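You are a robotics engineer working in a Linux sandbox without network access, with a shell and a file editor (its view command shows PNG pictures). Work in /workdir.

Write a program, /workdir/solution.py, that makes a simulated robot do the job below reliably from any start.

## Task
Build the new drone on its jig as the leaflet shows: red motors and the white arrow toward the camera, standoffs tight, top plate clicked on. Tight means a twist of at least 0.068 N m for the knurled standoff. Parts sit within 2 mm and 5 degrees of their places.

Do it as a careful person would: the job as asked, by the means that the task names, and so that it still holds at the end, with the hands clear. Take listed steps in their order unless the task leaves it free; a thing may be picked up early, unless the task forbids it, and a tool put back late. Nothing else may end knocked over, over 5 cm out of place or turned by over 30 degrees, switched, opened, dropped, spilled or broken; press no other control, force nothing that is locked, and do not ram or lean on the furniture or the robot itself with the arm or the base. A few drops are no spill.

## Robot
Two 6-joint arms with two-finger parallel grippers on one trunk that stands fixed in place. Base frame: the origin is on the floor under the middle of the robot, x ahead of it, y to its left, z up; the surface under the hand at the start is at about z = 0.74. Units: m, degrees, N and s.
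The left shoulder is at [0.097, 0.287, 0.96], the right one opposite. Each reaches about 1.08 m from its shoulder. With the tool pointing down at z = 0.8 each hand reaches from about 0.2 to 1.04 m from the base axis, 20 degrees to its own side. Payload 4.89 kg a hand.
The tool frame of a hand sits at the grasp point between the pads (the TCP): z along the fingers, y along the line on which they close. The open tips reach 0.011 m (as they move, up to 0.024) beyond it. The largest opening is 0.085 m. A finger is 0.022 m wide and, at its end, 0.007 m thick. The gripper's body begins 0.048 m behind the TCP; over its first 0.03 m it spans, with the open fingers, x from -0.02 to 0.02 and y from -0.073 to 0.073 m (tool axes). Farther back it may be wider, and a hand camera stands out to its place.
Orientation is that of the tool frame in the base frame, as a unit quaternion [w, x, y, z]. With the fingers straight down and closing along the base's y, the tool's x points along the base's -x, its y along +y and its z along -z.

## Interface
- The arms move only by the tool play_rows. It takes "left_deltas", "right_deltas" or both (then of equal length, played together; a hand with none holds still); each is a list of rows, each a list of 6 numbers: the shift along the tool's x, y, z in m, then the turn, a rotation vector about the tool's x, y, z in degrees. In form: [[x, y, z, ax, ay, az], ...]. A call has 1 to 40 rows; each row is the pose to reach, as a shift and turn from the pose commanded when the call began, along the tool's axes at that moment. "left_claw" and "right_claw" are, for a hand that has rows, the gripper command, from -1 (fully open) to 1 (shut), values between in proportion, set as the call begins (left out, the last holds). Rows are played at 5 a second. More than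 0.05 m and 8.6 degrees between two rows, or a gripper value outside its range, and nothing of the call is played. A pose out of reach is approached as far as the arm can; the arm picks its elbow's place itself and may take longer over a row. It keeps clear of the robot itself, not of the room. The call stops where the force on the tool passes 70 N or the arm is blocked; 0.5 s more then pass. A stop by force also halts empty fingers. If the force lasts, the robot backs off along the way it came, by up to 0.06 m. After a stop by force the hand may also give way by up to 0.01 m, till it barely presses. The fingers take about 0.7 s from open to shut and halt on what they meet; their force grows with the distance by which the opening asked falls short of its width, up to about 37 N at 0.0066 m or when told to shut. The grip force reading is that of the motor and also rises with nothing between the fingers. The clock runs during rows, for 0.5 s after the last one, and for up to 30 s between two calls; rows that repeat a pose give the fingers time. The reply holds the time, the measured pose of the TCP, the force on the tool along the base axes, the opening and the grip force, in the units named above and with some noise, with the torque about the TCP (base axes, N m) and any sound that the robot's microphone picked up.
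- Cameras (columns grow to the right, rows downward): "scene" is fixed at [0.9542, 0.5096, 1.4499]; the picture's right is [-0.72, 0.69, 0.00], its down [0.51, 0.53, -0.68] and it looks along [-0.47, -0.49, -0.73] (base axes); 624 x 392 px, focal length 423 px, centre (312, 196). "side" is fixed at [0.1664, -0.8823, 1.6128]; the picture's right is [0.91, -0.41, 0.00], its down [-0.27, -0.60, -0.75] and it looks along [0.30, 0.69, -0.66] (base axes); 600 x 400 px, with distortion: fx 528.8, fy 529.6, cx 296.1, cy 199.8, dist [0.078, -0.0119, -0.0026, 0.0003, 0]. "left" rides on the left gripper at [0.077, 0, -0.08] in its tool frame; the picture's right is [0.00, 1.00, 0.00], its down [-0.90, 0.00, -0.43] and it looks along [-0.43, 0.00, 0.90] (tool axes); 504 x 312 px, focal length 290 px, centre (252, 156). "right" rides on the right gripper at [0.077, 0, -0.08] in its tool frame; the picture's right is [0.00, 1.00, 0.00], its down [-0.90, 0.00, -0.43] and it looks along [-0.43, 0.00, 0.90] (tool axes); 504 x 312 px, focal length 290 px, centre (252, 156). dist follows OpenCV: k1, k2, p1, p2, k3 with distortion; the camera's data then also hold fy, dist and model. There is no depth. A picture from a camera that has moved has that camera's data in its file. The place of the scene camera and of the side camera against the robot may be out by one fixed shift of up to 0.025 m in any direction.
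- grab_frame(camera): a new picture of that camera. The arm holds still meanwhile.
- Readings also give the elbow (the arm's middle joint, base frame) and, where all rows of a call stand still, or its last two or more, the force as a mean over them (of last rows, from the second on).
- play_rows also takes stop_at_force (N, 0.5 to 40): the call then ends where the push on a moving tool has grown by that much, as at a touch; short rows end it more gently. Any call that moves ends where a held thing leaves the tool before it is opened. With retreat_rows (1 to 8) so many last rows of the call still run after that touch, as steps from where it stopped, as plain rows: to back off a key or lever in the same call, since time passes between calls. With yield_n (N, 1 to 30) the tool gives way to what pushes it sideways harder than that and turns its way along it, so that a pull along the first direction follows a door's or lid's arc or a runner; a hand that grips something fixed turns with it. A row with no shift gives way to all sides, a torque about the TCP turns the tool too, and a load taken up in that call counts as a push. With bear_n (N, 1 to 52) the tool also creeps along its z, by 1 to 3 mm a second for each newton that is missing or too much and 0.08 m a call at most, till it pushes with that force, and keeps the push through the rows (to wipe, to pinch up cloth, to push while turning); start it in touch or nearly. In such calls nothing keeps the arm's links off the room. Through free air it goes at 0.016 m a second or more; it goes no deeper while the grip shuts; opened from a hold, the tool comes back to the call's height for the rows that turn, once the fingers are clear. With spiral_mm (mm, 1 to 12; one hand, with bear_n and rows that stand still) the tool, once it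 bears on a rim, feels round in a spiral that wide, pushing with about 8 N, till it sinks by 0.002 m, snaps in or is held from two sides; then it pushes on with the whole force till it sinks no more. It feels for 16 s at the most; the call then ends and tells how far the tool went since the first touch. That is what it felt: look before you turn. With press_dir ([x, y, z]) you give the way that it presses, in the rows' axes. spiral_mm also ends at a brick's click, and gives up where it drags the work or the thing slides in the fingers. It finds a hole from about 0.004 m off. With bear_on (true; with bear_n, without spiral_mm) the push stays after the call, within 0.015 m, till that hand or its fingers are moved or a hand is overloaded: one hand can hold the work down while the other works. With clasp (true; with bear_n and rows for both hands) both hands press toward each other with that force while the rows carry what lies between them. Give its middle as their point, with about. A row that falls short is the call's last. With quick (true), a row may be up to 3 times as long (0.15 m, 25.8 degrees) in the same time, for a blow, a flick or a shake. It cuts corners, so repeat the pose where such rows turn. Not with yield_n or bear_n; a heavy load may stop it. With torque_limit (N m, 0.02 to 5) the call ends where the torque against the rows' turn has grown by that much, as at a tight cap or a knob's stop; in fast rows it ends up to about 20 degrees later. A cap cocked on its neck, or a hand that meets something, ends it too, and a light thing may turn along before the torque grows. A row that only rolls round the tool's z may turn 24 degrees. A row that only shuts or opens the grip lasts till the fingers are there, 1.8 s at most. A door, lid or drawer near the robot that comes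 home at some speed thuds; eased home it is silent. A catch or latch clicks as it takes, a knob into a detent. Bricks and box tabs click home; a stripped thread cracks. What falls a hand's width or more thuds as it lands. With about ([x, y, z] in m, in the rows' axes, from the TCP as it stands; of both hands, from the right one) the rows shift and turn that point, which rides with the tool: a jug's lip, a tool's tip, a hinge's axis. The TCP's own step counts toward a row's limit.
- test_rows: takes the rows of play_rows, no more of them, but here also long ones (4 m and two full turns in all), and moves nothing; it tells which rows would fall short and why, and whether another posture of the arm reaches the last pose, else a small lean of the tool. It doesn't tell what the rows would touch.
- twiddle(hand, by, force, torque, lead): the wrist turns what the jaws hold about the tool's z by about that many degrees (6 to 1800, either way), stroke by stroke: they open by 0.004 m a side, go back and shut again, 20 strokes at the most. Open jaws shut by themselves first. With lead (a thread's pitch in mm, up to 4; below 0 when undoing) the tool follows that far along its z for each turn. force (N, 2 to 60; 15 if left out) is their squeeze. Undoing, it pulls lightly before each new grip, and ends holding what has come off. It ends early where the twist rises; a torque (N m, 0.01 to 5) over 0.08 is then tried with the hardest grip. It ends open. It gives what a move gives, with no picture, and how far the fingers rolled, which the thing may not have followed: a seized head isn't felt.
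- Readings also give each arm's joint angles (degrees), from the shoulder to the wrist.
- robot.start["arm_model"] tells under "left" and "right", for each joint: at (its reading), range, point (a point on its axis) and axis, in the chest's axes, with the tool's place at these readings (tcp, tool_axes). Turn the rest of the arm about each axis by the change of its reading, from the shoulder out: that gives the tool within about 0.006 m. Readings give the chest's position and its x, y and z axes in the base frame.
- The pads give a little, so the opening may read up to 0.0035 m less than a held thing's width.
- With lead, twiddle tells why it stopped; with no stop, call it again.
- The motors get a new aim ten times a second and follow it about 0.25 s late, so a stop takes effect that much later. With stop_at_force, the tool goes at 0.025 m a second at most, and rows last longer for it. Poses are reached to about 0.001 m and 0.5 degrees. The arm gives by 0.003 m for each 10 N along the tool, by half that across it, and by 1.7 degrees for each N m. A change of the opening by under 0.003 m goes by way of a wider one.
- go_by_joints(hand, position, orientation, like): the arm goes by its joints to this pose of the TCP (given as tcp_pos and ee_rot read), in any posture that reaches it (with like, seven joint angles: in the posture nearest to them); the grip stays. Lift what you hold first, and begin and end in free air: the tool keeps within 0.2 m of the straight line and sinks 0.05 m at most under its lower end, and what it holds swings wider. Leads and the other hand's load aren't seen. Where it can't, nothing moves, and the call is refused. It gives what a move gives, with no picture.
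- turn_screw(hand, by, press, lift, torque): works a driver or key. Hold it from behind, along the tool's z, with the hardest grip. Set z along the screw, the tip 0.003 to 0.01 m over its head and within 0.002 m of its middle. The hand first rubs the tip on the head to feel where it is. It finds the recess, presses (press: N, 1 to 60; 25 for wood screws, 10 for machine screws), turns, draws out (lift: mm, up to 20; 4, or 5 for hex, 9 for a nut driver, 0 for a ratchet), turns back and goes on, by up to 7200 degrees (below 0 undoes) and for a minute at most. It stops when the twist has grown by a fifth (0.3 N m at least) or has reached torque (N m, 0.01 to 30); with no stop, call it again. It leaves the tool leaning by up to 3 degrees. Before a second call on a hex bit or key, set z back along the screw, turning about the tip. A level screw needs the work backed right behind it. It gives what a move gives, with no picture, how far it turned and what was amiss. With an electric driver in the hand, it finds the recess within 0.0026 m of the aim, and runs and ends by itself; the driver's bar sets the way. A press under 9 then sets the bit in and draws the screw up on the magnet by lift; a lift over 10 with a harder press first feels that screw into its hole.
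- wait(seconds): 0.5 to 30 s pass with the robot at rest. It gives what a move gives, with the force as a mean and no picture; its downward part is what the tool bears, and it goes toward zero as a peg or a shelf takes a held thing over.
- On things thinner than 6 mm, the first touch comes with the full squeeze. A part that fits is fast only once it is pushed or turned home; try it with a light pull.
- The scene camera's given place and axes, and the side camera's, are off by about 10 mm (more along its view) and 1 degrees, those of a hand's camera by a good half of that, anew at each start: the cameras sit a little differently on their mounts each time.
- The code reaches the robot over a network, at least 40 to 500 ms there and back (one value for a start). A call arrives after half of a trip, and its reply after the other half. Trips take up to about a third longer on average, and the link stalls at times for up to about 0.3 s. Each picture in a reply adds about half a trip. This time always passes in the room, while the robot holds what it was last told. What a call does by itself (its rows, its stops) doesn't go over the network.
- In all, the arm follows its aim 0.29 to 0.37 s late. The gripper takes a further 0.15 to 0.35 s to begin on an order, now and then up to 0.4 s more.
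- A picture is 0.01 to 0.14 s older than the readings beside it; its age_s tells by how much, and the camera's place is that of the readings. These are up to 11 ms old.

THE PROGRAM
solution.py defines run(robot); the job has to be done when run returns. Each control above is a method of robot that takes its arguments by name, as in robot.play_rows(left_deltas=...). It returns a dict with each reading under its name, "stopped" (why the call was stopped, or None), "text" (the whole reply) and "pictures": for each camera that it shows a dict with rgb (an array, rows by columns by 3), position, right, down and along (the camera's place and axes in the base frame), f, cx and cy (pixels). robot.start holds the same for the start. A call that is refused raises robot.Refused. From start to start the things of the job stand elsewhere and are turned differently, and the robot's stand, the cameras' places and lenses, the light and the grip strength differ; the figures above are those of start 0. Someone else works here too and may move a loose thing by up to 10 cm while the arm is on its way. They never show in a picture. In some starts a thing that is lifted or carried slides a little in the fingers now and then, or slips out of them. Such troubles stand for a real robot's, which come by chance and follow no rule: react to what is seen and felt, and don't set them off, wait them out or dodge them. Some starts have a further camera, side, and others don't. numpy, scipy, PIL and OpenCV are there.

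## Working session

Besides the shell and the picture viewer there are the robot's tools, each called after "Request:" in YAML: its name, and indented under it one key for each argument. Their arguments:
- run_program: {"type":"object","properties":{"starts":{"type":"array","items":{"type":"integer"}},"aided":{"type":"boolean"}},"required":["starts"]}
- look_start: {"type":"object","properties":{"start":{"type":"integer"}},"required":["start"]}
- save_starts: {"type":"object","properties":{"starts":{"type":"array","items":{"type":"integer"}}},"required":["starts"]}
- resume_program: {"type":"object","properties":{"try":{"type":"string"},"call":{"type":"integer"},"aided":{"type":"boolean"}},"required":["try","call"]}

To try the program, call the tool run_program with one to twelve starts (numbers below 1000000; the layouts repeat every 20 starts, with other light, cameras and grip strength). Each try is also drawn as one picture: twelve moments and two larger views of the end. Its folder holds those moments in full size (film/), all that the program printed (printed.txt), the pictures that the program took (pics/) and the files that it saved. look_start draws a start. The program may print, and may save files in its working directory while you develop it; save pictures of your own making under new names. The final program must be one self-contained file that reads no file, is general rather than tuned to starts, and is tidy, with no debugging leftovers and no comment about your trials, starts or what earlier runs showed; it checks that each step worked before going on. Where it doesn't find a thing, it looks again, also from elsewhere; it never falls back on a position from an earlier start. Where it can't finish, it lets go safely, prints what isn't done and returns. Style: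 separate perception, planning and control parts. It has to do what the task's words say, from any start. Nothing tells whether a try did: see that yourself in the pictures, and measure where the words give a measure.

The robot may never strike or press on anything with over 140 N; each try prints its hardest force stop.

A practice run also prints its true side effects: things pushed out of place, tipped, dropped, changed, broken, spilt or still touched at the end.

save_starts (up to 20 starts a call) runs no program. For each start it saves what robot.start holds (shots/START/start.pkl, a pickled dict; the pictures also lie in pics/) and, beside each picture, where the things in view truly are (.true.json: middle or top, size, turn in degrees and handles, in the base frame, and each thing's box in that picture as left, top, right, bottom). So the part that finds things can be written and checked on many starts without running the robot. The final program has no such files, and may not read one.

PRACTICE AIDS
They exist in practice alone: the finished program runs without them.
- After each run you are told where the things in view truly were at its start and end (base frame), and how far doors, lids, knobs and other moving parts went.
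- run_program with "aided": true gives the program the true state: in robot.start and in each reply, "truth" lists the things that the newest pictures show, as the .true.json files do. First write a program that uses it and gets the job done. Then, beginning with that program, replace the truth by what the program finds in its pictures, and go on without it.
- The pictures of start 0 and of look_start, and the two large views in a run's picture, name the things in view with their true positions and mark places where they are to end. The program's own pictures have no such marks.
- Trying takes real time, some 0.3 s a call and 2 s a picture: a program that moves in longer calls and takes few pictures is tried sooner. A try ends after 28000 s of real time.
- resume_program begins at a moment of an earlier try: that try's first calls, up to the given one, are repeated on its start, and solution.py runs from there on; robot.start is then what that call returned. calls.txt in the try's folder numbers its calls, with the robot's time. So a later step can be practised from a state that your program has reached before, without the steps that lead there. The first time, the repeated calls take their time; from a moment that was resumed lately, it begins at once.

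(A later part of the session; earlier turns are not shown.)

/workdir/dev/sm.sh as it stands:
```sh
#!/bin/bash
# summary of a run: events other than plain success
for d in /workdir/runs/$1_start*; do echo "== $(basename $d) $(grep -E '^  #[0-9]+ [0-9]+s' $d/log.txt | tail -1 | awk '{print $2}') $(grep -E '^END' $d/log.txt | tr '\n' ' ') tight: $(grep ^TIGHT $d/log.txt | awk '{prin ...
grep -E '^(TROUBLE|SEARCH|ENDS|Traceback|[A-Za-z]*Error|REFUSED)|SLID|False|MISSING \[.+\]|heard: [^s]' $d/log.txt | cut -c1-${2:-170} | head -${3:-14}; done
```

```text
truly, at the end (base frame, m): bottom plate middle [0.645, 0.0, 0.776], turned -90.0 degrees; red motor arm middle [0.598, 0.047, 0.787], turned 135.0 degrees; red motor arm middle [0.599, -0.048, 0.787], turned -135.0 degrees; blue motor arm middle [0.693, -0.048, 0.787], turned -45.0 degrees; blue motor arm middle [0.693, 0.047, 0.787], turned 45.0 degrees; clamp plate middle [0.646, 0.0, 0.779], turned -180.0 degrees; flight controller middle [0.646, 0.0, 0.781], turned -90.0 degrees; knurled standoff middle [0.667, -0.021, 0.786], turned -167.0 degrees; knurled standoff middle [0.625, -0.021, 0.786], turned -67.0 degrees; knurled standoff middle [0.625, 0.021, 0.786], turned -51.0 degrees; knurled standoff middle [0.667, 0.021, 0.786], turned 102.0 degrees; top plate middle [0.646, 0.0, 0.803], turned -90.0 degrees; brown flat box inner wall middle [0.453, 0.6, 0.741], turned to -0.0 degrees (shut 90.0, open 0.0); brown flat box right front ear middle [0.508, 0.493, 0.741], turned to -0.0 degrees (shut 90.0, open 0.0); brown flat box wall top middle [0.481, 0.6, 0.741], turned to -0.0 degrees (shut 90.0, open 0.0); brown flat box front wall middle [0.509, 0.6, 0.741], turned to -0.0 degrees (shut 90.0, open 0.0)
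truly, parts that move: brown flat box right side turns from 90 (shut) to 0 (open) degrees: -0 at the start, -0 to -0 on the way, -0 at the end; brown flat box right front ear turns from 90 (shut) to 0 (open) degrees: -0 at the start, -0 to -0 on the way, -0 at the end; brown flat box inner wall turns from 90 (shut) to 0 (open) degrees: -0 at the start, -0 to -0 on the way, -0 at the end; brown flat box wall top turns from 90 (shut) to 0 (open) degrees: -0 at the start, -0 to -0 on the way, -0 at the end; brown flat box front wall turns from 90 (shut) to 0 (open) degrees: -0 at the start, -0 to -0 on the way, -0 at the end; brown flat box right back ear turns from 90 (shut) to 0 (open) degrees: 0 at the start, 0 to 0 on the way, 0 at the end; brown flat box right lid wing turns from 90 (shut) to 0 (open) degrees: 0 at the start, 0 to 0 on the way, 0 at the end

start 64: the program ran to its end; ended at 1272 s after 509 calls; force stops 0; side effects: none; picture: runs/022_start64/film.png
truly, at the start (base frame, m): bottom plate middle [0.441, 0.22, 0.763], turned -180.0 degrees; red motor arm middle [0.701, -0.186, 0.76], turned -79.0 degrees; red motor arm middle [0.644, 0.351, 0.76], turned 143.0 degrees; blue motor arm middle [0.543, 0.152, 0.76], turned -159.0 degrees; blue motor arm middle [0.722, -0.03, 0.76], turned -85.0 degrees; clamp plate middle [0.38, -0.055, 0.747], turned -123.0 degrees; flight controller middle [0.436, -0.184, 0.745], turned -154.0 degrees; knurled standoff middle [0.446, -0.111, 0.752], turned -109.0 degrees; knurled standoff middle [0.738, 0.058, 0.752], turned 93.0 degrees; knurled standoff middle [0.574, 0.277, 0.752], turned -24.0 degrees; knurled standoff middle [0.637, -0.268, 0.752], turned 103.0 degrees; top plate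 middle [0.538, -0.193, 0.751], turned -82.0 degrees; brown flat box right back ear middle [0.65, 0.493, 0.741], turned to 0.0 degrees (shut 90.0, open 0.0); brown flat box right side middle [0.555, 0.493, 0.741], turned to -0.0 degrees (shut 90.0, open 0.0); camera box middle [0.506, 0.375, 0.75], turned -85.0 degrees; brown flat box right lid wing middle [0.746, 0.503, 0.741], turned to 0.0 degrees (shut 90.0, open 0.0)
truly, at the end (base frame, m): bottom plate middle [0.595, 0.0, 0.776], turned -90.0 degrees; red motor arm middle [0.549, -0.048, 0.787], turned -135.0 degrees; red motor arm middle [0.548, 0.047, 0.787], turned 135.0 degrees; blue motor arm middle [0.643, 0.047, 0.787], turned 45.0 degrees; blue motor arm middle [0.644, -0.048, 0.787], turned -45.0 degrees; clamp plate middle [0.596, -0.001, 0.779], turned -89.0 degrees; flight controller middle [0.596, -0.001, 0.781], turned -90.0 degrees; knurled standoff middle [0.575, -0.021, 0.786], turned -81.0 degrees; knurled standoff middle [0.617, -0.021, 0.786], turned 30.0 degrees; knurled standoff middle [0.617, 0.021, 0.786], turned 10.0 degrees; knurled standoff middle [0.575, 0.021, 0.786], turned 53.0 degrees; top plate middle [0.596, 0.0, 0.803], turned -90.0 degrees; brown flat box right front ear middle [0.458, 0.493, 0.741], turned to -0.0 degrees (shut 90.0, open 0.0); brown flat box right side middle [0.555, 0.493, 0.741], turned to -0.0 degrees (shut 90.0, open 0.0); camera box middle [0.506, 0.375, 0.75], turned -85.0 degrees; brown flat box middle [0.555, 0.6, 0.741], turned -90.0 degrees
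truly, parts that move: brown flat box right back ear turns from 90 (shut) to 0 (open) degrees: 0 at the start, 0 to 0 on the way, 0 at the end; brown flat box right side turns from 90 (shut) to 0 (open) degrees: -0 at the start, -0 to -0 on the way, -0 at the end; brown flat box right lid wing turns from 90 (shut) to 0 (open) degrees: 0 at the start, 0 to 0 on the way, 0 at the end; brown flat box right front ear turns from 90 (shut) to 0 (open) degrees: -0 at the start, -0 to -0 on the way, -0 at the end; brown flat box inner wall turns from 90 (shut) to 0 (open) degrees: -0 at the start, -0 to -0 on the way, -0 at the end; brown flat box wall top turns from 90 (shut) to 0 (open) degrees: -0 at the start, -0 to -0 on the way, -0 at the end; brown flat box front wall turns from 90 (shut) to 0 (open) degrees: -0 at the start, -0 to -0 on the way, -0 at the end

start 65: the program ran to its end; ended at 1475 s after 627 calls; force stops 0; side effects: none; picture: runs/022_start65/film.png
truly, at the start (base frame, m): bottom plate middle [0.553, 0.111, 0.762], turned 104.0 degrees; red motor arm middle [0.828, -0.322, 0.76], turned -98.0 degrees; red motor arm middle [0.774, 0.213, 0.76], turned 77.0 degrees; blue motor arm middle [0.745, 0.089, 0.76], turned -168.0 degrees; blue motor arm middle [0.526, -0.331, 0.76], turned -172.0 degrees; clamp plate middle [0.69, -0.213, 0.755], turned -61.0 degrees; flight controller middle [0.469, -0.436, 0.745], turned 42.0 degrees; knurled standoff middle [0.725, -0.279, 0.752], turned 74.0 degrees; knurled standoff middle [0.633, -0.308, 0.752], turned 51.0 degrees; knurled standoff middle [0.822, 0.006, 0.752], turned -164.0 degrees; knurled standoff middle [0.784, -0.099, 0.76], turned -118.0 degrees; top plate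 middle [0.644, -0.407, 0.751], turned -174.0 degrees; camera box middle [0.606, 0.225, 0.75], turned -85.0 degrees; brown flat box right side middle [0.655, 0.343, 0.741], turned to -0.0 degrees (shut 90.0, open 0.0); brown flat box right front ear middle [0.558, 0.343, 0.741], turned to -0.0 degrees (shut 90.0, open 0.0); brown flat box right back ear middle [0.75, 0.343, 0.741], turned to 0.0 degrees (shut 90.0, open 0.0)
truly, at the end (base frame, m): bottom plate middle [0.695, -0.15, 0.776], turned -90.0 degrees; red motor arm middle [0.648, -0.197, 0.787], turned -135.0 degrees; red motor arm middle [0.648, -0.102, 0.787], turned 135.0 degrees; blue motor arm middle [0.743, -0.197, 0.787], turned -45.0 degrees; blue motor arm middle [0.743, -0.102, 0.787], turned 45.0 degrees; clamp plate middle [0.696, -0.15, 0.779], turned -90.0 degrees; flight controller middle [0.696, -0.15, 0.781], turned -90.0 degrees; knurled standoff middle [0.675, -0.129, 0.786], turned 30.0 degrees; knurled standoff middle [0.717, -0.129, 0.786], turned 82.0 degrees; knurled standoff middle [0.675, -0.171, 0.786], turned -136.0 degrees; knurled standoff middle [0.717, -0.171, 0.786], turned -179.0 degrees; top plate middle [0.696, -0.15, 0.803], turned -90.0 degrees; brown flat box inner wall middle [0.503, 0.45, 0.741], turned to -0.0 degrees (shut 90.0, open 0.0); brown flat box wall top middle [0.531, 0.45, 0.741], turned to -0.0 degrees (shut 90.0, open 0.0); brown flat box left front ear middle [0.558, 0.557, 0.741], turned to -0.0 degrees (shut 90.0, open 0.0); brown flat box front wall middle [0.559, 0.45, 0.741], turned to -0.0 degrees (shut 90.0, open 0.0)
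truly, parts that move: brown flat box right side turns from 90 (shut) to 0 (open) degrees: -0 at the start, -0 to -0 on the way, -0 at the end; brown flat box right front ear turns from 90 (shut) to 0 (open) degrees: -0 at the start, -0 to -0 on the way, -0 at the end; brown flat box right back ear turns from 90 (shut) to 0 (open) degrees: 0 at the start, 0 to 0 on the way, 0 at the end; brown flat box inner wall turns from 90 (shut) to 0 (open) degrees: -0 at the start, -0 to -0 on the way, -0 at the end; brown flat box wall top turns from 90 (shut) to 0 (open) degrees: -0 at the start, -0 to -0 on the way, -0 at the end; brown flat box left front ear turns from 90 (shut) to 0 (open) degrees: -0 at the start, -0 to -0 on the way, -0 at the end; brown flat box front wall turns from 90 (shut) to 0 (open) degrees: -0 at the start, -0 to -0 on the way, -0 at the end; brown flat box right lid wing turns from 90 (shut) to 0 (open) degrees: 0 at the start, 0 to 0 on the way, 0 at the end

start 66: the program ran to its end; ended at 1365 s after 585 calls; force stops 0; side effects: none; picture: runs/022_start66/film.png
truly, at the start (base frame, m): bottom plate middle [0.692, 0.045, 0.757], turned -176.0 degrees; red motor arm middle [0.706, -0.421, 0.76], turned 58.0 degrees; red motor arm middle [0.84, -0.079, 0.76], turned 57.0 degrees; blue motor arm middle [0.806, 0.198, 0.76], turned -84.0 degrees; blue motor arm middle [0.833, -0.323, 0.76], turned -94.0 degrees; clamp plate middle [0.729, -0.152, 0.755], turned 144.0 degrees; flight controller middle [0.712, -0.231, 0.745], turned 111.0 degrees; knurled standoff middle [0.534, -0.197, 0.752], turned -106.0 degrees; knurled standoff middle [0.562, -0.166, 0.752], turned 16.0 degrees; knurled standoff middle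 [0.583, -0.371, 0.752], turned -144.0 degrees; knurled standoff middle [0.563, -0.126, 0.752], turned -81.0 degrees; top plate middle [0.604, -0.283, 0.751], turned -167.0 degrees; camera box middle [0.606, 0.275, 0.75], turned -85.0 degrees; brown flat box right side middle [0.655, 0.393, 0.741], turned to -0.0 degrees (shut 90.0, open 0.0); brown flat box right back ear middle [0.75, 0.393, 0.741], turned to 0.0 degrees (shut 90.0, open 0.0); brown flat box right front ear middle [0.558, 0.393, 0.741], turned to -0.0 degrees (shut 90.0, open 0.0)
truly, at the end (base frame, m): bottom plate middle [0.696, -0.1, 0.776], turned -90.0 degrees; red motor arm middle [0.648, -0.052, 0.787], turned 135.0 degrees; red motor arm middle [0.649, -0.147, 0.787], turned -135.0 degrees; blue motor arm middle [0.744, -0.147, 0.787], turned -45.0 degrees; blue motor arm middle [0.743, -0.052, 0.787], turned 45.0 degrees; clamp plate middle [0.696, -0.1, 0.779], turned -179.0 degrees; flight controller middle [0.696, -0.1, 0.781], turned -88.0 degrees; knurled standoff middle [0.675, -0.079, 0.786], turned -160.0 degrees; knurled standoff middle [0.675, -0.121, 0.786], turned -8.0 degrees; knurled standoff middle [0.717, -0.079, 0.786], turned -114.0 degrees; knurled standoff middle [0.717, -0.121, 0.786], turned -135.0 degrees; top plate middle [0.696, -0.1, 0.803], turned -90.0 degrees; brown flat box inner wall middle [0.503, 0.5, 0.741], turned to -0.0 degrees (shut 90.0, open 0.0); brown flat box wall top middle [0.531, 0.5, 0.741], turned to -0.0 degrees (shut 90.0, open 0.0); brown flat box front wall middle [0.559, 0.5, 0.741], turned to -0.0 degrees (shut 90.0, open 0.0); brown flat box left front ear middle [0.558, 0.607, 0.741], turned to -0.0 degrees (shut 90.0, open 0.0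)
truly, parts that move: brown flat box right side turns from 90 (shut) to 0 (open) degrees: -0 at the start, -0 to -0 on the way, -0 at the end; brown flat box right back ear turns from 90 (shut) to 0 (open) degrees: 0 at the start, 0 to 0 on the way, 0 at the end; brown flat box right front ear turns from 90 (shut) to 0 (open) degrees: -0 at the start, -0 to -0 on the way, -0 at the end; brown flat box inner wall turns from 90 (shut) to 0 (open) degrees: -0 at the start, -0 to -0 on the way, -0 at the end; brown flat box wall top turns from 90 (shut) to 0 (open) degrees: -0 at the start, -0 to -0 on the way, -0 at the end; brown flat box front wall turns from 90 (shut) to 0 (open) degrees: -0 at the start, -0 to -0 on the way, -0 at the end; brown flat box left front ear turns from 90 (shut) to 0 (open) degrees: -0 at the start, -0 to -0 on the way, -0 at the end; brown flat box right lid wing turns from 90 (shut) to 0 (open) degrees: 0 at the start, 0 to 0 on the way, 0 at the end

start 67: the program ran to its end; ended at 1327 s after 780 calls; force stops 0; side effects: none; picture: runs/022_start67/film.png
truly, at the start (base frame, m): bottom plate middle [0.425, 0.289, 0.752], turned 13.0 degrees; red motor arm middle [0.645, -0.233, 0.76], turned -102.0 degrees; red motor arm middle [0.854, 0.267, 0.76], turned 137.0 degrees; blue motor arm middle [0.778, -0.039, 0.76], turned -74.0 degrees; blue motor arm middle [0.752, -0.221, 0.76], turned 88.0 degrees; clamp plate middle [0.623, -0.119, 0.753], turned 147.0 degrees; flight controller middle [0.579, -0.261, 0.745], turned 54.0 degrees; knurled standoff middle [0.694, 0.069, 0.76], turned -71.0 degrees; knurled standoff middle [0.539, 0.149, 0.752], turned 57.0 degrees; knurled standoff middle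 [0.687, 0.031, 0.76], turned -57.0 degrees; knurled standoff middle [0.632, 0.215, 0.752], turned -150.0 degrees; top plate middle [0.441, -0.196, 0.751], turned 108.0 degrees; camera box middle [0.556, 0.375, 0.75], turned -85.0 degrees; timer cover middle [0.716, -0.6, 0.777], turned -90.0 degrees; brown flat box right side middle [0.605, 0.493, 0.741], turned to -0.0 degrees (shut 90.0, open 0.0); brown flat box right back ear middle [0.7, 0.493, 0.741], turned to 0.0 degrees (shut 90.0, open 0.0)
truly, at the end (base frame, m): bottom plate middle [0.646, 0.0, 0.776], turned -90.0 degrees; red motor arm middle [0.599, -0.047, 0.787], turned -135.0 degrees; red motor arm middle [0.598, 0.047, 0.787], turned 135.0 degrees; blue motor arm middle [0.786, -0.038, 0.76], turned -74.0 degrees; blue motor arm middle [0.803, -0.098, 0.751], turned 126.0 degrees; clamp plate middle [0.623, -0.119, 0.753], turned 147.0 degrees; flight controller middle [0.579, -0.261, 0.745], turned 54.0 degrees; knurled standoff middle [0.702, 0.148, 0.752], turned -71.0 degrees; knurled standoff middle [0.64, 0.151, 0.752], turned -57.0 degrees; knurled standoff middle [0.632, 0.215, 0.752], turned -150.0 degrees; top plate middle [0.441, -0.196, 0.751], turned 108.0 degrees; brown flat box inner wall middle [0.453, 0.6, 0.741], turned to -0.0 degrees (shut 90.0, open 0.0); brown flat box right front ear middle [0.508, 0.493, 0.741], turned to -0.0 degrees (shut 90.0, open 0.0); brown flat box wall top middle [0.481, 0.6, 0.741], turned to -0.0 degrees (shut 90.0, open 0.0); brown flat box front wall middle [0.509, 0.6, 0.741], turned to -0.0 degrees (shut 90.0, open 0.0); camera box middle [0.556, 0.375, 0.75], turned -85.0 degrees
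truly, parts that move: brown flat box right side turns from 90 (shut) to 0 (open) degrees: -0 at the start, -0 to -0 on the way, -0 at the end; brown flat box right back ear turns from 90 (shut) to 0 (open) degrees: 0 at the start, 0 to 0 on the way, 0 at the end; brown flat box inner wall turns from 90 (shut) to 0 (open) degrees: -0 at the start, -0 to -0 on the way, -0 at the end; brown flat box right front ear turns from 90 (shut) to 0 (open) degrees: -0 at the start, -0 to -0 on the way, -0 at the end; brown flat box wall top turns from 90 (shut) to 0 (open) degrees: -0 at the start, -0 to -0 on the way, -0 at the end; brown flat box front wall turns from 90 (shut) to 0 (open) degrees: -0 at the start, -0 to -0 on the way, -0 at the end; brown flat box right lid wing turns from 90 (shut) to 0 (open) degrees: 0 at the start, 0 to 0 on the way, 0 at the end; brown flat box lid flap turns from 90 (shut) to 0 (open) degrees: 0 at the start, 0 to 0 on the way, 0 at the end

start 68: the program ran to its end; ended at 429 s after 237 calls; force stops 0; side effects: none; picture: runs/022_start68/film.png
truly, at the start (base frame, m): bottom plate middle [0.459, 0.319, 0.762], turned 89.0 degrees; red motor arm middle [0.687, -0.091, 0.76], turned -126.0 degrees; red motor arm middle [0.734, 0.175, 0.76], turned 88.0 degrees; blue motor arm middle [0.57, 0.177, 0.76], turned 1.0 degrees; blue motor arm middle [0.769, -0.184, 0.76], turned -2.0 degrees; clamp plate middle [0.395, -0.07, 0.747], turned -93.0 degrees; flight controller middle [0.46, 0.136, 0.745], turned -156.0 degrees; knurled standoff middle [0.548, 0.053, 0.76], turned 38.0 degrees; knurled standoff middle [0.533, 0.016, 0.76], turned 176.0 degrees; knurled standoff middle [0.67, 0.27, 0.752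], turned 63.0 degrees; knurled standoff middle [0.377, 0.07, 0.752], turned 13.0 degrees; top plate middle [0.533, -0.198, 0.751], turned 27.0 degrees; camera box middle [0.506, 0.425, 0.75], turned -85.0 degrees; brown flat box right side middle [0.555, 0.543, 0.741], turned to -0.0 degrees (shut 90.0, open 0.0); brown flat box right front ear middle [0.458, 0.543, 0.741], turned to -0.0 degrees (shut 90.0, open 0.0); brown flat box right back ear middle [0.65, 0.543, 0.741], turned to 0.0 degrees (shut 90.0, open 0.0)
truly, at the end (base frame, m): bottom plate middle [0.595, 0.051, 0.776], turned -90.0 degrees; red motor arm middle [0.548, 0.002, 0.787], turned -135.0 degrees; red motor arm middle [0.548, 0.098, 0.787], turned 135.0 degrees; blue motor arm middle [0.643, 0.098, 0.787], turned 45.0 degrees; blue motor arm middle [0.786, -0.142, 0.76], turned 24.0 degrees; clamp plate middle [0.395, -0.07, 0.747], turned -93.0 degrees; flight controller middle [0.46, 0.136, 0.745], turned -156.0 degrees; knurled standoff middle [0.59, -0.099, 0.752], turned 40.0 degrees; knurled standoff middle [0.532, -0.101, 0.752], turned 176.0 degrees; knurled standoff middle [0.67, 0.27, 0.752], turned 63.0 degrees; knurled standoff middle [0.377, 0.07, 0.752], turned 13.0 degrees; top plate middle [0.533, -0.198, 0.751], turned 27.0 degrees; brown flat box right front ear middle [0.458, 0.543, 0.741], turned to -0.0 degrees (shut 90.0, open 0.0); camera box middle [0.506, 0.425, 0.75], turned -85.0 degrees; brown flat box right side middle [0.555, 0.543, 0.741], turned to -0.0 degrees (shut 90.0, open 0.0); brown flat box middle [0.555, 0.65, 0.741], turned -90.0 degrees
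truly, parts that move: brown flat box right side turns from 90 (shut) to 0 (open) degrees: -0 at the start, -0 to -0 on the way, -0 at the end; brown flat box right front ear turns from 90 (shut) to 0 (open) degrees: -0 at the start, -0 to -0 on the way, -0 at the end; brown flat box right back ear turns from 90 (shut) to 0 (open) degrees: 0 at the start, 0 to 0 on the way, 0 at the end; brown flat box front wall turns from 90 (shut) to 0 (open) degrees: -0 at the start, -0 to -0 on the way, -0 at the end; brown flat box right lid wing turns from 90 (shut) to 0 (open) degrees: 0 at the start, 0 to 0 on the way, 0 at the end

start 69: the program ran to its end; ended at 1236 s after 524 calls; force stops 0; side effects: none; picture: runs/022_start69/film.png
truly, at the start (base frame, m): bottom plate middle [0.497, 0.155, 0.763], turned 58.0 degrees; red motor arm middle [0.534, -0.401, 0.76], turned 111.0 degrees; red motor arm middle [0.757, 0.191, 0.76], turned -97.0 degrees; blue motor arm middle [0.787, 0.053, 0.76], turned 88.0 degrees; blue motor arm middle [0.698, -0.265, 0.76], turned 8.0 degrees; clamp plate middle [0.783, -0.392, 0.747], turned -143.0 degrees; flight controller middle [0.507, 0.052, 0.745], turned 4.0 degrees; knurled standoff middle [0.701, 0.146, 0.752], turned -160.0 degrees; knurled standoff middle [0.701, 0.104, 0.752], turned -45.0 degrees; knurled standoff middle [0.529, -0.131, 0.745], turned -95.0 degrees; knurled standoff middle [0.796, -0.064, 0.752], turned -136.0 degrees; top plate middle [0.498, -0.205, 0.751], turned 132.0 degrees; brown flat box right back ear middle [0.7, 0.393, 0.741], turned to 0.0 degrees (shut 90.0, open 0.0); camera box middle [0.556, 0.275, 0.75], turned -85.0 degrees; brown flat box right side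 middle [0.605, 0.393, 0.741], turned to -0.0 degrees (shut 90.0, open 0.0); brown flat box right lid wing middle [0.796, 0.403, 0.741], turned to 0.0 degrees (shut 90.0, open 0.0)
truly, at the end (base frame, m): bottom plate middle [0.646, -0.1, 0.776], turned -90.0 degrees; red motor arm middle [0.599, -0.147, 0.787], turned -135.0 degrees; red motor arm middle [0.599, -0.052, 0.787], turned 135.0 degrees; blue motor arm middle [0.694, -0.148, 0.787], turned -45.0 degrees; blue motor arm middle [0.694, -0.052, 0.787], turned 45.0 degrees; clamp plate middle [0.647, -0.1, 0.779], turned 180.0 degrees; flight controller middle [0.647, -0.099, 0.781], turned -90.0 degrees; knurled standoff middle [0.668, -0.079, 0.786], turned -139.0 degrees; knurled standoff middle [0.626, -0.079, 0.786], turned -104.0 degrees; knurled standoff middle [0.667, -0.121, 0.786], turned -156.0 degrees; knurled standoff middle [0.625, -0.121, 0.786], turned -111.0 degrees; top plate middle [0.646, -0.1, 0.803], turned 90.0 degrees; brown flat box inner wall middle [0.453, 0.5, 0.741], turned to -0.0 degrees (shut 90.0, open 0.0); brown flat box wall top middle [0.481, 0.5, 0.741], turned to -0.0 degrees (shut 90.0, open 0.0); brown flat box front wall middle [0.509, 0.5, 0.741], turned to -0.0 degrees (shut 90.0, open 0.0); brown flat box left front ear middle [0.508, 0.607, 0.741], turned to -0.0 degrees (shut 90.0, open 0.0)
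truly, parts that move: brown flat box right back ear turns from 90 (shut) to 0 (open) degrees: 0 at the start, 0 to 0 on the way, 0 at the end; brown flat box right side turns from 90 (shut) to 0 (open) degrees: -0 at the start, -0 to -0 on the way, -0 at the end; brown flat box right lid wing turns from 90 (shut) to 0 (open) degrees: 0 at the start, 0 to 0 on the way, 0 at the end; brown flat box inner wall turns from 90 (shut) to 0 (open) degrees: -0 at the start, -0 to -0 on the way, -0 at the end; brown flat box wall top turns from 90 (shut) to 0 (open) degrees: -0 at the start, -0 to -0 on the way, -0 at the end; brown flat box front wall turns from 90 (shut) to 0 (open) degrees: -0 at the start, -0 to -0 on the way, -0 at the end; brown flat box left front ear turns from 90 (shut) to 0 (open) degrees: -0 at the start, -0 to -0 on the way, -0 at the end; brown flat box right front ear turns from 90 (shut) to 0 (open) degrees: -0 at the start, -0 to -0 on the way, -0 at the end

start 70: the program ran to its end; ended at 1279 s after 503 calls; force stops 0; side effects: none; picture: runs/022_start70/film.png
truly, at the start (base frame, m): bottom plate middle [0.585, 0.268, 0.764], turned 33.0 degrees; red motor arm middle [0.673, -0.143, 0.76], turned -85.0 degrees; red motor arm middle [0.777, 0.031, 0.76], turned 106.0 degrees; blue motor arm middle [0.424, 0.187, 0.76], turned 86.0 degrees; blue motor arm middle [0.766, -0.163, 0.76], turned -104.0 degrees; clamp plate middle [0.486, -0.195, 0.759], turned -90.0 degrees; flight controller middle [0.447, -0.223, 0.745], turned -170.0 degrees; knurled standoff middle [0.501, 0.231, 0.752], turned -99.0 degrees; knurled standoff middle [0.432, 0.008, 0.752], turned -44.0 degrees; knurled standoff middle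 [0.56, -0.24, 0.752], turned -37.0 degrees; knurled standoff middle [0.769, 0.174, 0.752], turned -36.0 degrees; top plate middle [0.492, -0.079, 0.751], turned -13.0 degrees; camera box middle [0.556, 0.425, 0.75], turned -85.0 degrees; timer cover middle [0.716, -0.55, 0.777], turned -90.0 degrees; brown flat box right side middle [0.605, 0.543, 0.741], turned to -0.0 degrees (shut 90.0, open 0.0); brown flat box right back ear middle [0.7, 0.544, 0.741], turned to 0.0 degrees (shut 90.0, open 0.0)
truly, at the end (base frame, m): bottom plate middle [0.645, 0.05, 0.776], turned -90.0 degrees; red motor arm middle [0.598, 0.097, 0.787], turned 135.0 degrees; red motor arm middle [0.598, 0.002, 0.787], turned -135.0 degrees; blue motor arm middle [0.693, 0.098, 0.787], turned 45.0 degrees; blue motor arm middle [0.693, 0.002, 0.787], turned -45.0 degrees; clamp plate middle [0.645, 0.05, 0.779], turned -90.0 degrees; flight controller middle [0.645, 0.05, 0.781], turned -90.0 degrees; knurled standoff middle [0.625, 0.071, 0.786], turned -157.0 degrees; knurled standoff middle [0.667, 0.029, 0.786], turned -100.0 degrees; knurled standoff middle [0.667, 0.071, 0.786], turned -11.0 degrees; knurled standoff middle [0.625, 0.029, 0.786], turned -13.0 degrees; top plate middle [0.646, 0.05, 0.803], turned -90.0 degrees; brown flat box right front ear middle [0.508, 0.543, 0.741], turned to -0.0 degrees (shut 90.0, open 0.0); brown flat box inner wall middle [0.452, 0.65, 0.741], turned to -0.0 degrees (shut 90.0, open 0.0); brown flat box wall top middle [0.48, 0.65, 0.741], turned to -0.0 degrees (shut 90.0, open 0.0); brown flat box front wall middle [0.509, 0.65, 0.741], turned to -0.0 degrees (shut 90.0, open 0.0)
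truly, parts that move: brown flat box right side turns from 90 (shut) to 0 (open) degrees: -0 at the start, -0 to -0 on the way, -0 at the end; brown flat box right back ear turns from 90 (shut) to 0 (open) degrees: 0 at the start, 0 to 0 on the way, 0 at the end; brown flat box right front ear turns from 90 (shut) to 0 (open) degrees: -0 at the start, -0 to -0 on the way, -0 at the end; brown flat box inner wall turns from 90 (shut) to 0 (open) degrees: -0 at the start, -0 to -0 on the way, -0 at the end; brown flat box wall top turns from 90 (shut) to 0 (open) degrees: -0 at the start, -0 to -0 on the way, -0 at the end; brown flat box right lid wing turns from 90 (shut) to 0 (open) degrees: 0 at the start, 0 to 0 on the way, 0 at the end; brown flat box front wall turns from 90 (shut) to 0 (open) degrees: -0 at the start, -0 to -0 on the way, -0 at the end

start 71: the program ran to its end; ended at 1849 s after 973 calls; force stops 0; side effects: none; picture: runs/022_start71/film.png
truly, at the start (base frame, m): bottom plate middle [0.54, -0.036, 0.758], turned -86.0 degrees; red motor arm middle [0.715, -0.178, 0.76], turned 83.0 degrees; red motor arm middle [0.804, 0.293, 0.76], turned -126.0 degrees; blue motor arm middle [0.78, 0.173, 0.76], turned 29.0 degrees; blue motor arm middle [0.835, -0.171, 0.76], turned 79.0 degrees; clamp plate middle [0.525, -0.152, 0.747], turned -165.0 degrees; flight controller middle [0.609, -0.273, 0.745], turned 25.0 degrees; knurled standoff middle [0.695, 0.024, 0.76], turned 41.0 degrees; knurled standoff middle [0.534, -0.209, 0.752], turned 31.0 degrees; knurled standoff middle [0.546, 0.299, 0.752], turned -180.0 degrees; knurled standoff middle [0.834, 0.03, 0.752], turned 136.0 degrees; top plate middle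 [0.632, -0.15, 0.751], turned 178.0 degrees; camera box middle [0.606, 0.375, 0.75], turned -85.0 degrees; brown flat box right side middle [0.655, 0.493, 0.741], turned to -0.0 degrees (shut 90.0, open 0.0); brown flat box right front ear middle [0.558, 0.493, 0.741], turned to -0.0 degrees (shut 90.0, open 0.0); brown flat box right back ear middle [0.75, 0.493, 0.741], turned to 0.0 degrees (shut 90.0, open 0.0)
truly, at the end (base frame, m): bottom plate middle [0.695, 0.0, 0.776], turned -90.0 degrees; red motor arm middle [0.648, 0.047, 0.787], turned 135.0 degrees; red motor arm middle [0.648, -0.048, 0.787], turned -135.0 degrees; blue motor arm middle [0.743, 0.047, 0.787], turned 45.0 degrees; blue motor arm middle [0.743, -0.048, 0.787], turned -45.0 degrees; clamp plate middle [0.695, -0.001, 0.779], turned -180.0 degrees; flight controller middle [0.609, -0.273, 0.745], turned 25.0 degrees; knurled standoff middle [0.675, 0.021, 0.786], turned -10.0 degrees; knurled standoff middle [0.709, -0.005, 0.778], turned 47.0 degrees; knurled standoff middle [0.717, 0.021, 0.786], turned -157.0 degrees; knurled standoff middle [0.674, -0.021, 0.786], turned 164.0 degrees; top plate middle [0.632, -0.15, 0.751], turned 178.0 degrees; brown flat box inner wall middle [0.503, 0.6, 0.741], turned to -0.0 degrees (shut 90.0, open 0.0); brown flat box wall top middle [0.531, 0.6, 0.741], turned to -0.0 degrees (shut 90.0, open 0.0); brown flat box right front ear middle [0.558, 0.493, 0.741], turned to -0.0 degrees (shut 90.0, open 0.0); brown flat box front wall middle [0.559, 0.6, 0.741], turned to -0.0 degrees (shut 90.0, open 0.0)
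truly, parts that move: brown flat box right side turns from 90 (shut) to 0 (open) degrees: -0 at the start, -0 to -0 on the way, -0 at the end; brown flat box right front ear turns from 90 (shut) to 0 (open) degrees: -0 at the start, -0 to -0 on the way, -0 at the end; brown flat box right back ear turns from 90 (shut) to 0 (open) degrees: 0 at the start, 0 to 0 on the way, 0 at the end; brown flat box inner wall turns from 90 (shut) to 0 (open) degrees: -0 at the start, -0 to -0 on the way, -0 at the end; brown flat box wall top turns from 90 (shut) to 0 (open) degrees: -0 at the start, -0 to -0 on the way, -0 at the end; brown flat box front wall turns from 90 (shut) to 0 (open) degrees: -0 at the start, -0 to -0 on the way, -0 at the end; brown flat box right lid wing turns from 90 (shut) to 0 (open) degrees: 0 at the start, 0 to 0 on the way, 0 at the end
```

```bash
cd /workdir; bash dev/sm.sh 022 150 9; grep -h ROLL runs/022_start*/log.txt | awk '{print $2,$3,$4,$5,int($7/5)*5}' | sort | awk '{k=$1" "$3" g"$5; n[k]++; a[k]=a[k]" "$4} END{for(k in n)print k,n[k],a[k]}' | sort | cut -c1-140
```

```text
== 022_start60 1244s END 12  tight: 128s 145s 124s 136s 
measure red motor arm [  -8.78 -232.04    0.35][101.29  -0.18   0.18] -> False [  -8.78 -232.04    0.35][101.29  -0.18   0.18] [0.05, 0.05, 0.06]
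ROLL (45, 0.075) False 43 g 25.4
ROLL (45, 0.075) False 44 g 25.4
ROLL (45, 0.075) False 43 g 25.8
ROLL (45, 0.075) False 43 g 25.7
== 022_start61 1288s END 12  tight: 128s 132s 130s 138s 
ROLL (45, 0.075) False 43 g 41.6
ROLL (45, 0.075) False 44 g 41.5
ROLL (45, 0.075) False 43 g 41.4
ROLL (45, 0.075) False 43 g 42.2
== 022_start62 658s END 0  tight: 
jig [695.97 -50.19 739.57][0.02 0.   0.  ] ['jig', 'rack', 'stand', 'block', 'leaflet', 'camera box'] MISSING ['standoff']
measure bottom plate [-164.37  236.64   19.47][-28.38  -9.54   7.95] -> False [-164.37  236.64   19.47][-28.38  -9.54   7.95] [0.26, 0.18, 0.34]
TROUBLE the fingers missed the bottom plate
measure bottom plate [-170.17  237.53   24.3 ][-26.97  -7.87   0.49] -> False [-170.17  237.53   24.3 ][-26.97  -7.87   0.49] [0.14, 0.23, 0.31]
TROUBLE the fingers missed the bottom plate
TROUBLE the fingers missed the bottom plate
measure bottom plate [-169.83  242.33   25.57][-33.86  -7.69   0.79] -> False [-169.83  242.33   25.57][-33.86  -7.69   0.79] [0.18, 0.27, 0.25]
TROUBLE the left hand stopped on its way: stopped in row 4 (left hand): the held thing left the tool; the commanded pose is now the measured one
SEARCH bottom plate [479.  232.7 804.3]
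== 022_start63 1382s END 12  tight: 127s 137s 126s 138s 
follow bottom plate SLID pin [-0.3 -0.3  0.8  0.  -5.7  0.1] 0.73 free [-0.3 -0.3  0.8  0.2 -5.8  0.1] 0.73 
ROLL (45, 0.075) False 43 g 27.5
ROLL (45, 0.075) False 44 g 28.1
ROLL (45, 0.075) False 44 g 27.8
ROLL (45, 0.075) False 43 g 27.4
follow flight controller SLID pin [ 0.3  0.4  1.8 -0.2  0.3  1.1] 0.64 free [-0.1  0.4  2.4 -0.3  1.3  0.7] 0.65 
== 022_start64 1272s END 12  tight: 125s 133s 126s 133s 
ROLL (45, 0.075) False 43 g 32.0
ROLL (45, 0.075) False 44 g 32.0
ROLL (45, 0.075) False 43 g 32.1
ROLL (45, 0.075) False 43 g 31.9
follow flight controller SLID pin [-0.5 -0.2  1.9  0.  -0.6  0.3] 0.74 free [-1.1 -0.2  2.7  0.  -0.7  0.4] 0.76 
follow top plate SLID pin [-1.  -0.   5.7 -0.   0.1  0.3] 0.72 free [-0.8 -0.   5.4 -0.   0.5  0.3] 0.76 
== 022_start65 1475s END 12  tight: 130s 138s 132s 138s 
TROUBLE the right hand stopped on its way: stopped in row 7 (right hand): the held thing left the tool; the commanded pose is now the measured one
SEARCH clamp plate [ 526.  -240.1  817.1]
TROUBLE the fingers missed the standoff
follow standoff SLID pin [-0.3 -1.2  1.   0.  -2.6  0. ] 0.87 free [-0.2 -1.2  0.7  0.  -2.4  0. ] 0.87 
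ROLL (45, 0.075) False 44 g 41.6
follow standoff SLID pin [-1.  -0.8  0.5  0.  -0.7  0. ] 0.80 free [-1.4 -0.9  1.5  0.  -1.6  0. ] 0.80 
ROLL (45, 0.075) False 43 g 41.5
follow standoff SLID pin [ 0.2 -0.7  0.9  0.  -1.   0. ] 0.92 free [-0.1 -0.7  1.3  0.  -0.9  0. ] 0.92 
ROLL (45, 0.075) False 43 g 41.7
== 022_start66 1365s END 12  tight: 143s 130s 132s 134s 
TROUBLE the right hand stopped on its way: stopped in row 1 (right hand): the held thing left the tool; the commanded pose is now the measured one
SEARCH blue motor arm [725.2 169.6 809.3]
ROLL (45, 0.075) False 44 g 25.9
ROLL (45, 0.075) False 43 g 26.1
ROLL (45, 0.075) False 44 g 25.7
ROLL (45, 0.075) False 44 g 26.2
== 022_start67 1326s END 3  tight: 
measure red motor arm [257.14 221.09   0.44][137.48  -0.37   0.52] -> False [257.14 221.09   0.44][137.48  -0.37   0.52] [0.02, 0.02, 0.01]
TROUBLE the right hand stopped on its way: stopped in row 8 (right hand): the held thing left the tool; the commanded pose is now the measured one
SEARCH blue motor arm [723.   70.1 847.1]
measure blue motor arm [113.44  26.55   0.39][-74.4   -0.21  -0.75] -> False [113.44  26.55   0.39][-74.4   -0.21  -0.75] [0.11, 0.18, 0.12]
SEARCH blue motor arm [777.77718653 -38.43852138 760.34144482]
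SEARCH blue motor arm None
SEARCH blue motor arm None
measure blue motor arm [117.16  37.34   3.12][-72.76   0.72  33.05] -> False [117.16  37.34   3.12][-72.76   0.72  33.05] [0.14, 0.24, 0.25]
SEARCH blue motor arm [773.04579559 -30.570893   758.83087741]
== 022_start68 429s END 4  tight: 
follow standoff SLID pin [-0.8 -0.3  0.8  0.  -1.   0. ] 0.88 free [-0.9 -0.3  1.1  0.  -1.5  0. ] 0.86 
follow standoff SLID pin [-1.1 -1.   0.8  0.  -1.9  0. ] 0.90 free [-0.8 -0.9  0.4  0.1 -1.6  0. ] 0.93 
measure blue motor arm [ 104.62 -231.06    2.5 ][-2.38  1.46  0.33] -> False [ 104.62 -231.06    2.5 ][-2.38  1.46  0.33] [0.02, 0.01, 0.01]
TROUBLE there is no way to grip the blue motor arm
TROUBLE there is no way to grip the blue motor arm
TROUBLE there is no way to grip the blue motor arm
TROUBLE there is no way to grip the blue motor arm
TROUBLE there is no way to grip the blue motor arm
TROUBLE there is no way to grip the blue motor arm
== 022_start69 1236s ENDS True END 12  tight: 122s 132s 123s 132s 
follow clamp plate SLID pin [ 0.8  0.5  3.4 -0.1  0.3 -0.1] 0.70 free [-0.1  0.5  4.4 -0.1  0.4 -0.1] 0.72 
ROLL (45, 0.075) False 43 g 31.7
ROLL (45, 0.075) False 44 g 32.3
ROLL (45, 0.075) False 43 g 31.8
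ENDS True
ROLL (45, 0.075) False 43 g 32.3
== 022_start70 1279s END 12  tight: 131s 136s 128s 139s 
jig [645.8   50.23 740.02][0.04 0.   0.  ] ['jig', 'rack', 'stand', 'block', 'leaflet', 'camera box'] MISSING ['clamp plate']
SEARCH clamp plate None
ROLL (45, 0.075) False 43 g 25.6
ROLL (45, 0.075) False 43 g 25.6
ROLL (45, 0.075) False 43 g 25.6
ROLL (45, 0.075) False 44 g 26.0
== 022_start71 1849s END 9  tight: 126s 140s 126s 
ROLL (45, 0.075) False 44 g 38.8
ROLL (45, 0.075) False 43 g 38.7
ROLL (45, 0.075) False 43 g 38.8
follow standoff SLID pin [-5.4  0.2 -1.   0.  -7.1  0. ] 0.78 free [-5.4  0.2 -0.8 -0.  -7.6 -0. ] 0.78 
TROUBLE the standoff has left the fingers
measure standoff [ 20.99 -21.43  33.5 ][39.93  0.    0.  ] -> False [ 20.99 -21.43  33.5 ][39.93  0.    0.  ] [0.21, 0.1, 0.25]
SEARCH standoff [716.97090457 -21.48497024 785.03839857]
SEARCH standoff None
SEARCH standoff None
(36, True g25 16  0 0 0 0 0 0 0 0 0 0 1 1 1 1 1 1
(36, True g30 8  0 0 0 1 1 1 1 1
(36, True g35 3  1 1 1
(36, True g40 8  0 0 0 0 0 1 1 1
(45, False g25 16  43 43 43 43 43 43 43 43 43 44 44 44 44 44 44 44
(45, False g30 8  43 43 43 43 43 43 44 44
(45, False g35 3  43 43 44
(45, False g40 8  43 43 43 43 43 43 44 44
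(45, True g25 16  10 11 11 5 6 7 7 8 8 8 8 8 9 9 9 9
(45, True g30 8  10 6 7 7 7 8 8 8
(45, True g35 3  10 8 8
(45, True g40 8  1 1 7 7 7 7 8 8
```

```bash
cd /workdir; sed -n '55,$p' runs/022_start62/log.txt | grep -v '^  #[0-9]* grab' | grep -v -E '^  #[0-9]+ [0-9]+s [lr] rows[0-9]+ .*g[0-9]+ *$' | cut -c1-215 | head -60; grep -n "found bottom\|found clamp" runs/019_start42/log.txt; grep -n -m2 "measure bottom" runs/019_start42/log.txt
```

```text
found bottom plate [-164.37  236.64   19.47][-28.38  -9.54   7.95] 0.75
found blue motor arm [  51.57 -162.01   -0.76][-105.11   -0.44   -0.46] 0.67
found blue motor arm [ 21.53 286.63  12.23][-95.69   2.8   11.  ] 0.66
found flight controller [-128.07  -51.42   -0.34][ 9.84 -0.69  0.12] 0.59
found top plate [ -81.07 -150.11    0.51][137.48  -0.43   0.87] 0.58
found standoff [-174.76  -99.39    0.  ][-0.02 -0.   -0.  ] 0.84
found red motor arm [108.07 279.55  -1.05][-77.99  -3.03   4.65] 0.53
found standoff [-37.71 191.59  -0.  ][-0.02  0.   -0.  ] 0.70
found standoff [-88.58 129.79  -0.02][-0.02 -0.    0.  ] 0.64
jig [695.97 -50.19 739.57][0.02 0.   0.  ] ['jig', 'rack', 'stand', 'block', 'leaflet', 'camera box'] MISSING ['standoff']
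  #53 98s r wait {'seconds': 0.5} [ 398.2 -521.  1046.7] F [-0.5, -1.0, 0.4] w85.2 g0   
CHECKPOINT 53 survey
measure bottom plate [-164.37  236.64   19.47][-28.38  -9.54   7.95] -> False [-164.37  236.64   19.47][-28.38  -9.54   7.95] [0.26, 0.18, 0.34]
measure bottom plate [-170.63  236.24   24.05][-27.51  -8.95   1.66] -> True [-170.17  237.53   24.3 ][-26.97  -7.87   0.49] [0.35, 0.5, 0.75]
TAKE left bottom plate [-170.17  237.53   24.3 ][-26.97  -7.87   0.49] grip [-56.5   -0.    33.76][ -0.   0. 180.] to [ 0.  0. 24.][0. 0. 0.]
load bottom plate [55.91 -0.61 35.32][  -0.33   -0.09 -179.74] pin [0.3 0.9 0.  0.  0.  0. ] 0.42 free [ 0.8  3.6 -0.2  0.5  0.6 -1.8]
TROUBLE the fingers missed the bottom plate
RECOVER
measure bottom plate [-170.17  237.53   24.3 ][-26.97  -7.87   0.49] -> False [-170.17  237.53   24.3 ][-26.97  -7.87   0.49] [0.14, 0.23, 0.31]
measure bottom plate [-168.81  241.73   24.13][-31.43  -7.41   1.04] -> True [-168.83  241.36   25.63][-31.5   -7.64   0.45] [0.56, 0.47, 0.71]
TAKE left bottom plate [-168.83  241.36   25.63][-31.5   -7.64   0.45] grip [-56.5   -0.    33.76][ -0.   0. 180.] to [ 0.  0. 24.][0. 0. 0.]
load bottom plate [56.87  0.86 34.35][  0.15   0.01 179.6 ] pin [-0.3  3.3  0.   0.   0.  -2.5] 0.66 free [-0.6  3.6  1.1  0.4  0.9 -2.7]
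TROUBLE the fingers missed the bottom plate
RECOVER
measure bottom plate [-168.83  241.36   25.63][-31.5   -7.64   0.45] -> True [-169.83  242.33   25.57][-33.86  -7.69   0.79] [0.66, 0.41, 0.73]
TAKE left bottom plate [-169.83  242.33   25.57][-33.86  -7.69   0.79] grip [-56.5   -0.    33.76][ -0.   0. 180.] to [ 0.  0. 24.][0. 0. 0.]
load bottom plate [56.34 -0.11 34.32][  -0.08    0.28 -179.66] pin [-0.3  1.5  0.  -0.   0.  -1. ] 0.40 free [ 0.1  3.8  0.7  0.5  0.3 -2.9]
TROUBLE the fingers missed the bottom plate
RECOVER
measure bottom plate [-169.83  242.33   25.57][-33.86  -7.69   0.79] -> False [-169.83  242.33   25.57][-33.86  -7.69   0.79] [0.18, 0.27, 0.25]
measure bottom plate [-170.8   244.97   21.22][-41.9   -7.07   5.15] -> True [-170.88  245.02   20.92][-41.43  -5.8    4.04] [0.4, 0.6, 0.63]
TAKE left bottom plate [-170.88  245.02   20.92][-41.43  -5.8    4.04] grip [-56.5   -0.    33.76][ -0.   0. 180.] to [ 0.  0. 24.][0. 0. 0.]
load bottom plate [56.58 -0.7  33.97][   0.06    0.25 -179.78] pin [-0.8  1.  -0.   0.  -0.  -0.8] 0.38 free [-0.6  1.1 -0.4  0.1 -0.9 -0.9]
  #129 200s l rows4  [479.  232.7 804.3] F [0.2, 0.4, 0.6] w0.0 g25 stopped in row 4 (left): the held thing left the tool; the commanded pose is now the measured one  
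TROUBLE the left hand stopped on its way: stopped in row 4 (left hand): the held thing left the tool; the commanded pose is now the measured one
RECOVER
SEARCH bottom plate [479.  232.7 804.3]
found bottom plate [-170.72  236.11   19.01][-42.23  -9.76  20.69] 0.47
measure bottom plate [-170.72  236.11   19.01][-42.23  -9.76  20.69] -> False [-170.72  236.11   19.01][-42.23  -9.76  20.69] [0.22, 0.27, 0.3]
SEARCH bottom plate [520.65240703 184.17687439 769.68585465]
found bottom plate [-173.91  236.58   17.57][-40.97  -3.59   6.96] 0.49
measure bottom plate [-173.91  236.58   17.57][-40.97  -3.59   6.96] -> False [-173.91  236.58   17.57][-40.97  -3.59   6.96] [0.27, 0.21, 0.31]
measure bottom plate [-178.21  236.72   25.69][-39.54  -7.96   1.03] -> True [-178.51  238.16   24.07][-39.55  -6.79   0.07] [0.5, 0.49, 0.68]
TAKE left bottom plate [-178.51  238.16   24.07][-39.55  -6.79   0.07] grip [-56.5   -0.    33.76][ -0.   0. 180.] to [ 0.  0. 24.][0. 0. 0.]
load bottom plate [56.52 -0.49 34.72][  -0.18   -0.03 -179.94] pin [ 0.4  1.2  0.   0.   0.  -0.4] 0.44 free [ 1.   2.8  0.3  0.5 -0.4 -1.6]
TROUBLE the fingers missed the bottom plate
RECOVER
measure bottom plate [-178.51  238.16   24.07][-39.55  -6.79   0.07] -> True [-178.76  235.17   23.36][-38.56  -7.04  -1.98] [0.46, 0.53, 0.54]
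TAKE left bottom plate [-178.76  235.17   23.36][-38.56  -7.04  -1.98] grip [-56.5   -0.    33.76][ -0.   0. 180.] to [ 0.  0. 24.][0. 0. 0.]
load bottom plate [56.14 -0.06 35.48][ -0.22  -0.41 179.92] pin [ 0.2 -0.6 -0.  -0.  -0.   1.2] 0.25 free [-0.1 -0.9  2.7  0.1  2.5  1.3]
TROUBLE the fingers missed the bottom plate
RECOVER
measure bottom plate [-178.76  235.17   23.36][-38.56  -7.04  -1.98] -> False [-178.76  235.17   23.36][-38.56  -7.04  -1.98] [0.14, 0.15, 0.16]
measure bottom plate [-184.56  224.66   18.89][-32.66  -1.15  11.  ] -> True [-184.73  222.49   18.45][-32.    -1.25  12.3 ] [0.32, 0.68, 0.64]
TAKE left bottom plate [-184.73  222.49   18.45][-32.    -1.25  12.3 ] grip [-56.5   -0.    33.76][ -0.   0. 180.] to [ 0.  0. 24.][0. 0. 0.]
load bottom plate [56.23 -0.08 33.36][ -0.18   0.04 179.77] pin [-0.1 -1.8  0.   0.   0.   2.5] 0.47 free [-1.  -1.9  1.2  0.1  2.2  2.5]
SEAT bottom plate [ 0.  0. 24.][0. 0. 0.]
follow bottom plate  pin [ 0.2 -3.5  0.   0.   0.   4.3] 0.45 free [-1.1 -2.   1.9  0.2  2.4  2.6] 0.44 
  #214 318s l rows1  [642.1 -54.2 811.7] F [1.2, 0.3, 3.4] w0.0 g21 stopped in row 1 (left): the force on the tool passed its limit at 73 N (the readings are from after the stop); the commanded pose is now the measu
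   miss [ 2.7 -0.5 15.5]
54:found clamp plate [-211.11 -221.78   -0.17][0.43 0.68 0.5 ] 0.84
60:found bottom plate [-167.65  235.07    8.39][-27.14  -9.95   5.01] 0.68
75:measure bottom plate [-167.65  235.07    8.39][-27.14  -9.95   5.01] -> True [-168.9   234.89   12.75][-27.08  -9.03   4.4 ] [0.81, 0.72, 0.74]
124:measure bottom plate [-0. -0. 24.][-0.  0.  0.] -> True [-0.49  0.07 23.81][-0.37  0.05  0.17] [0.7, 0.73, 0.74]
```

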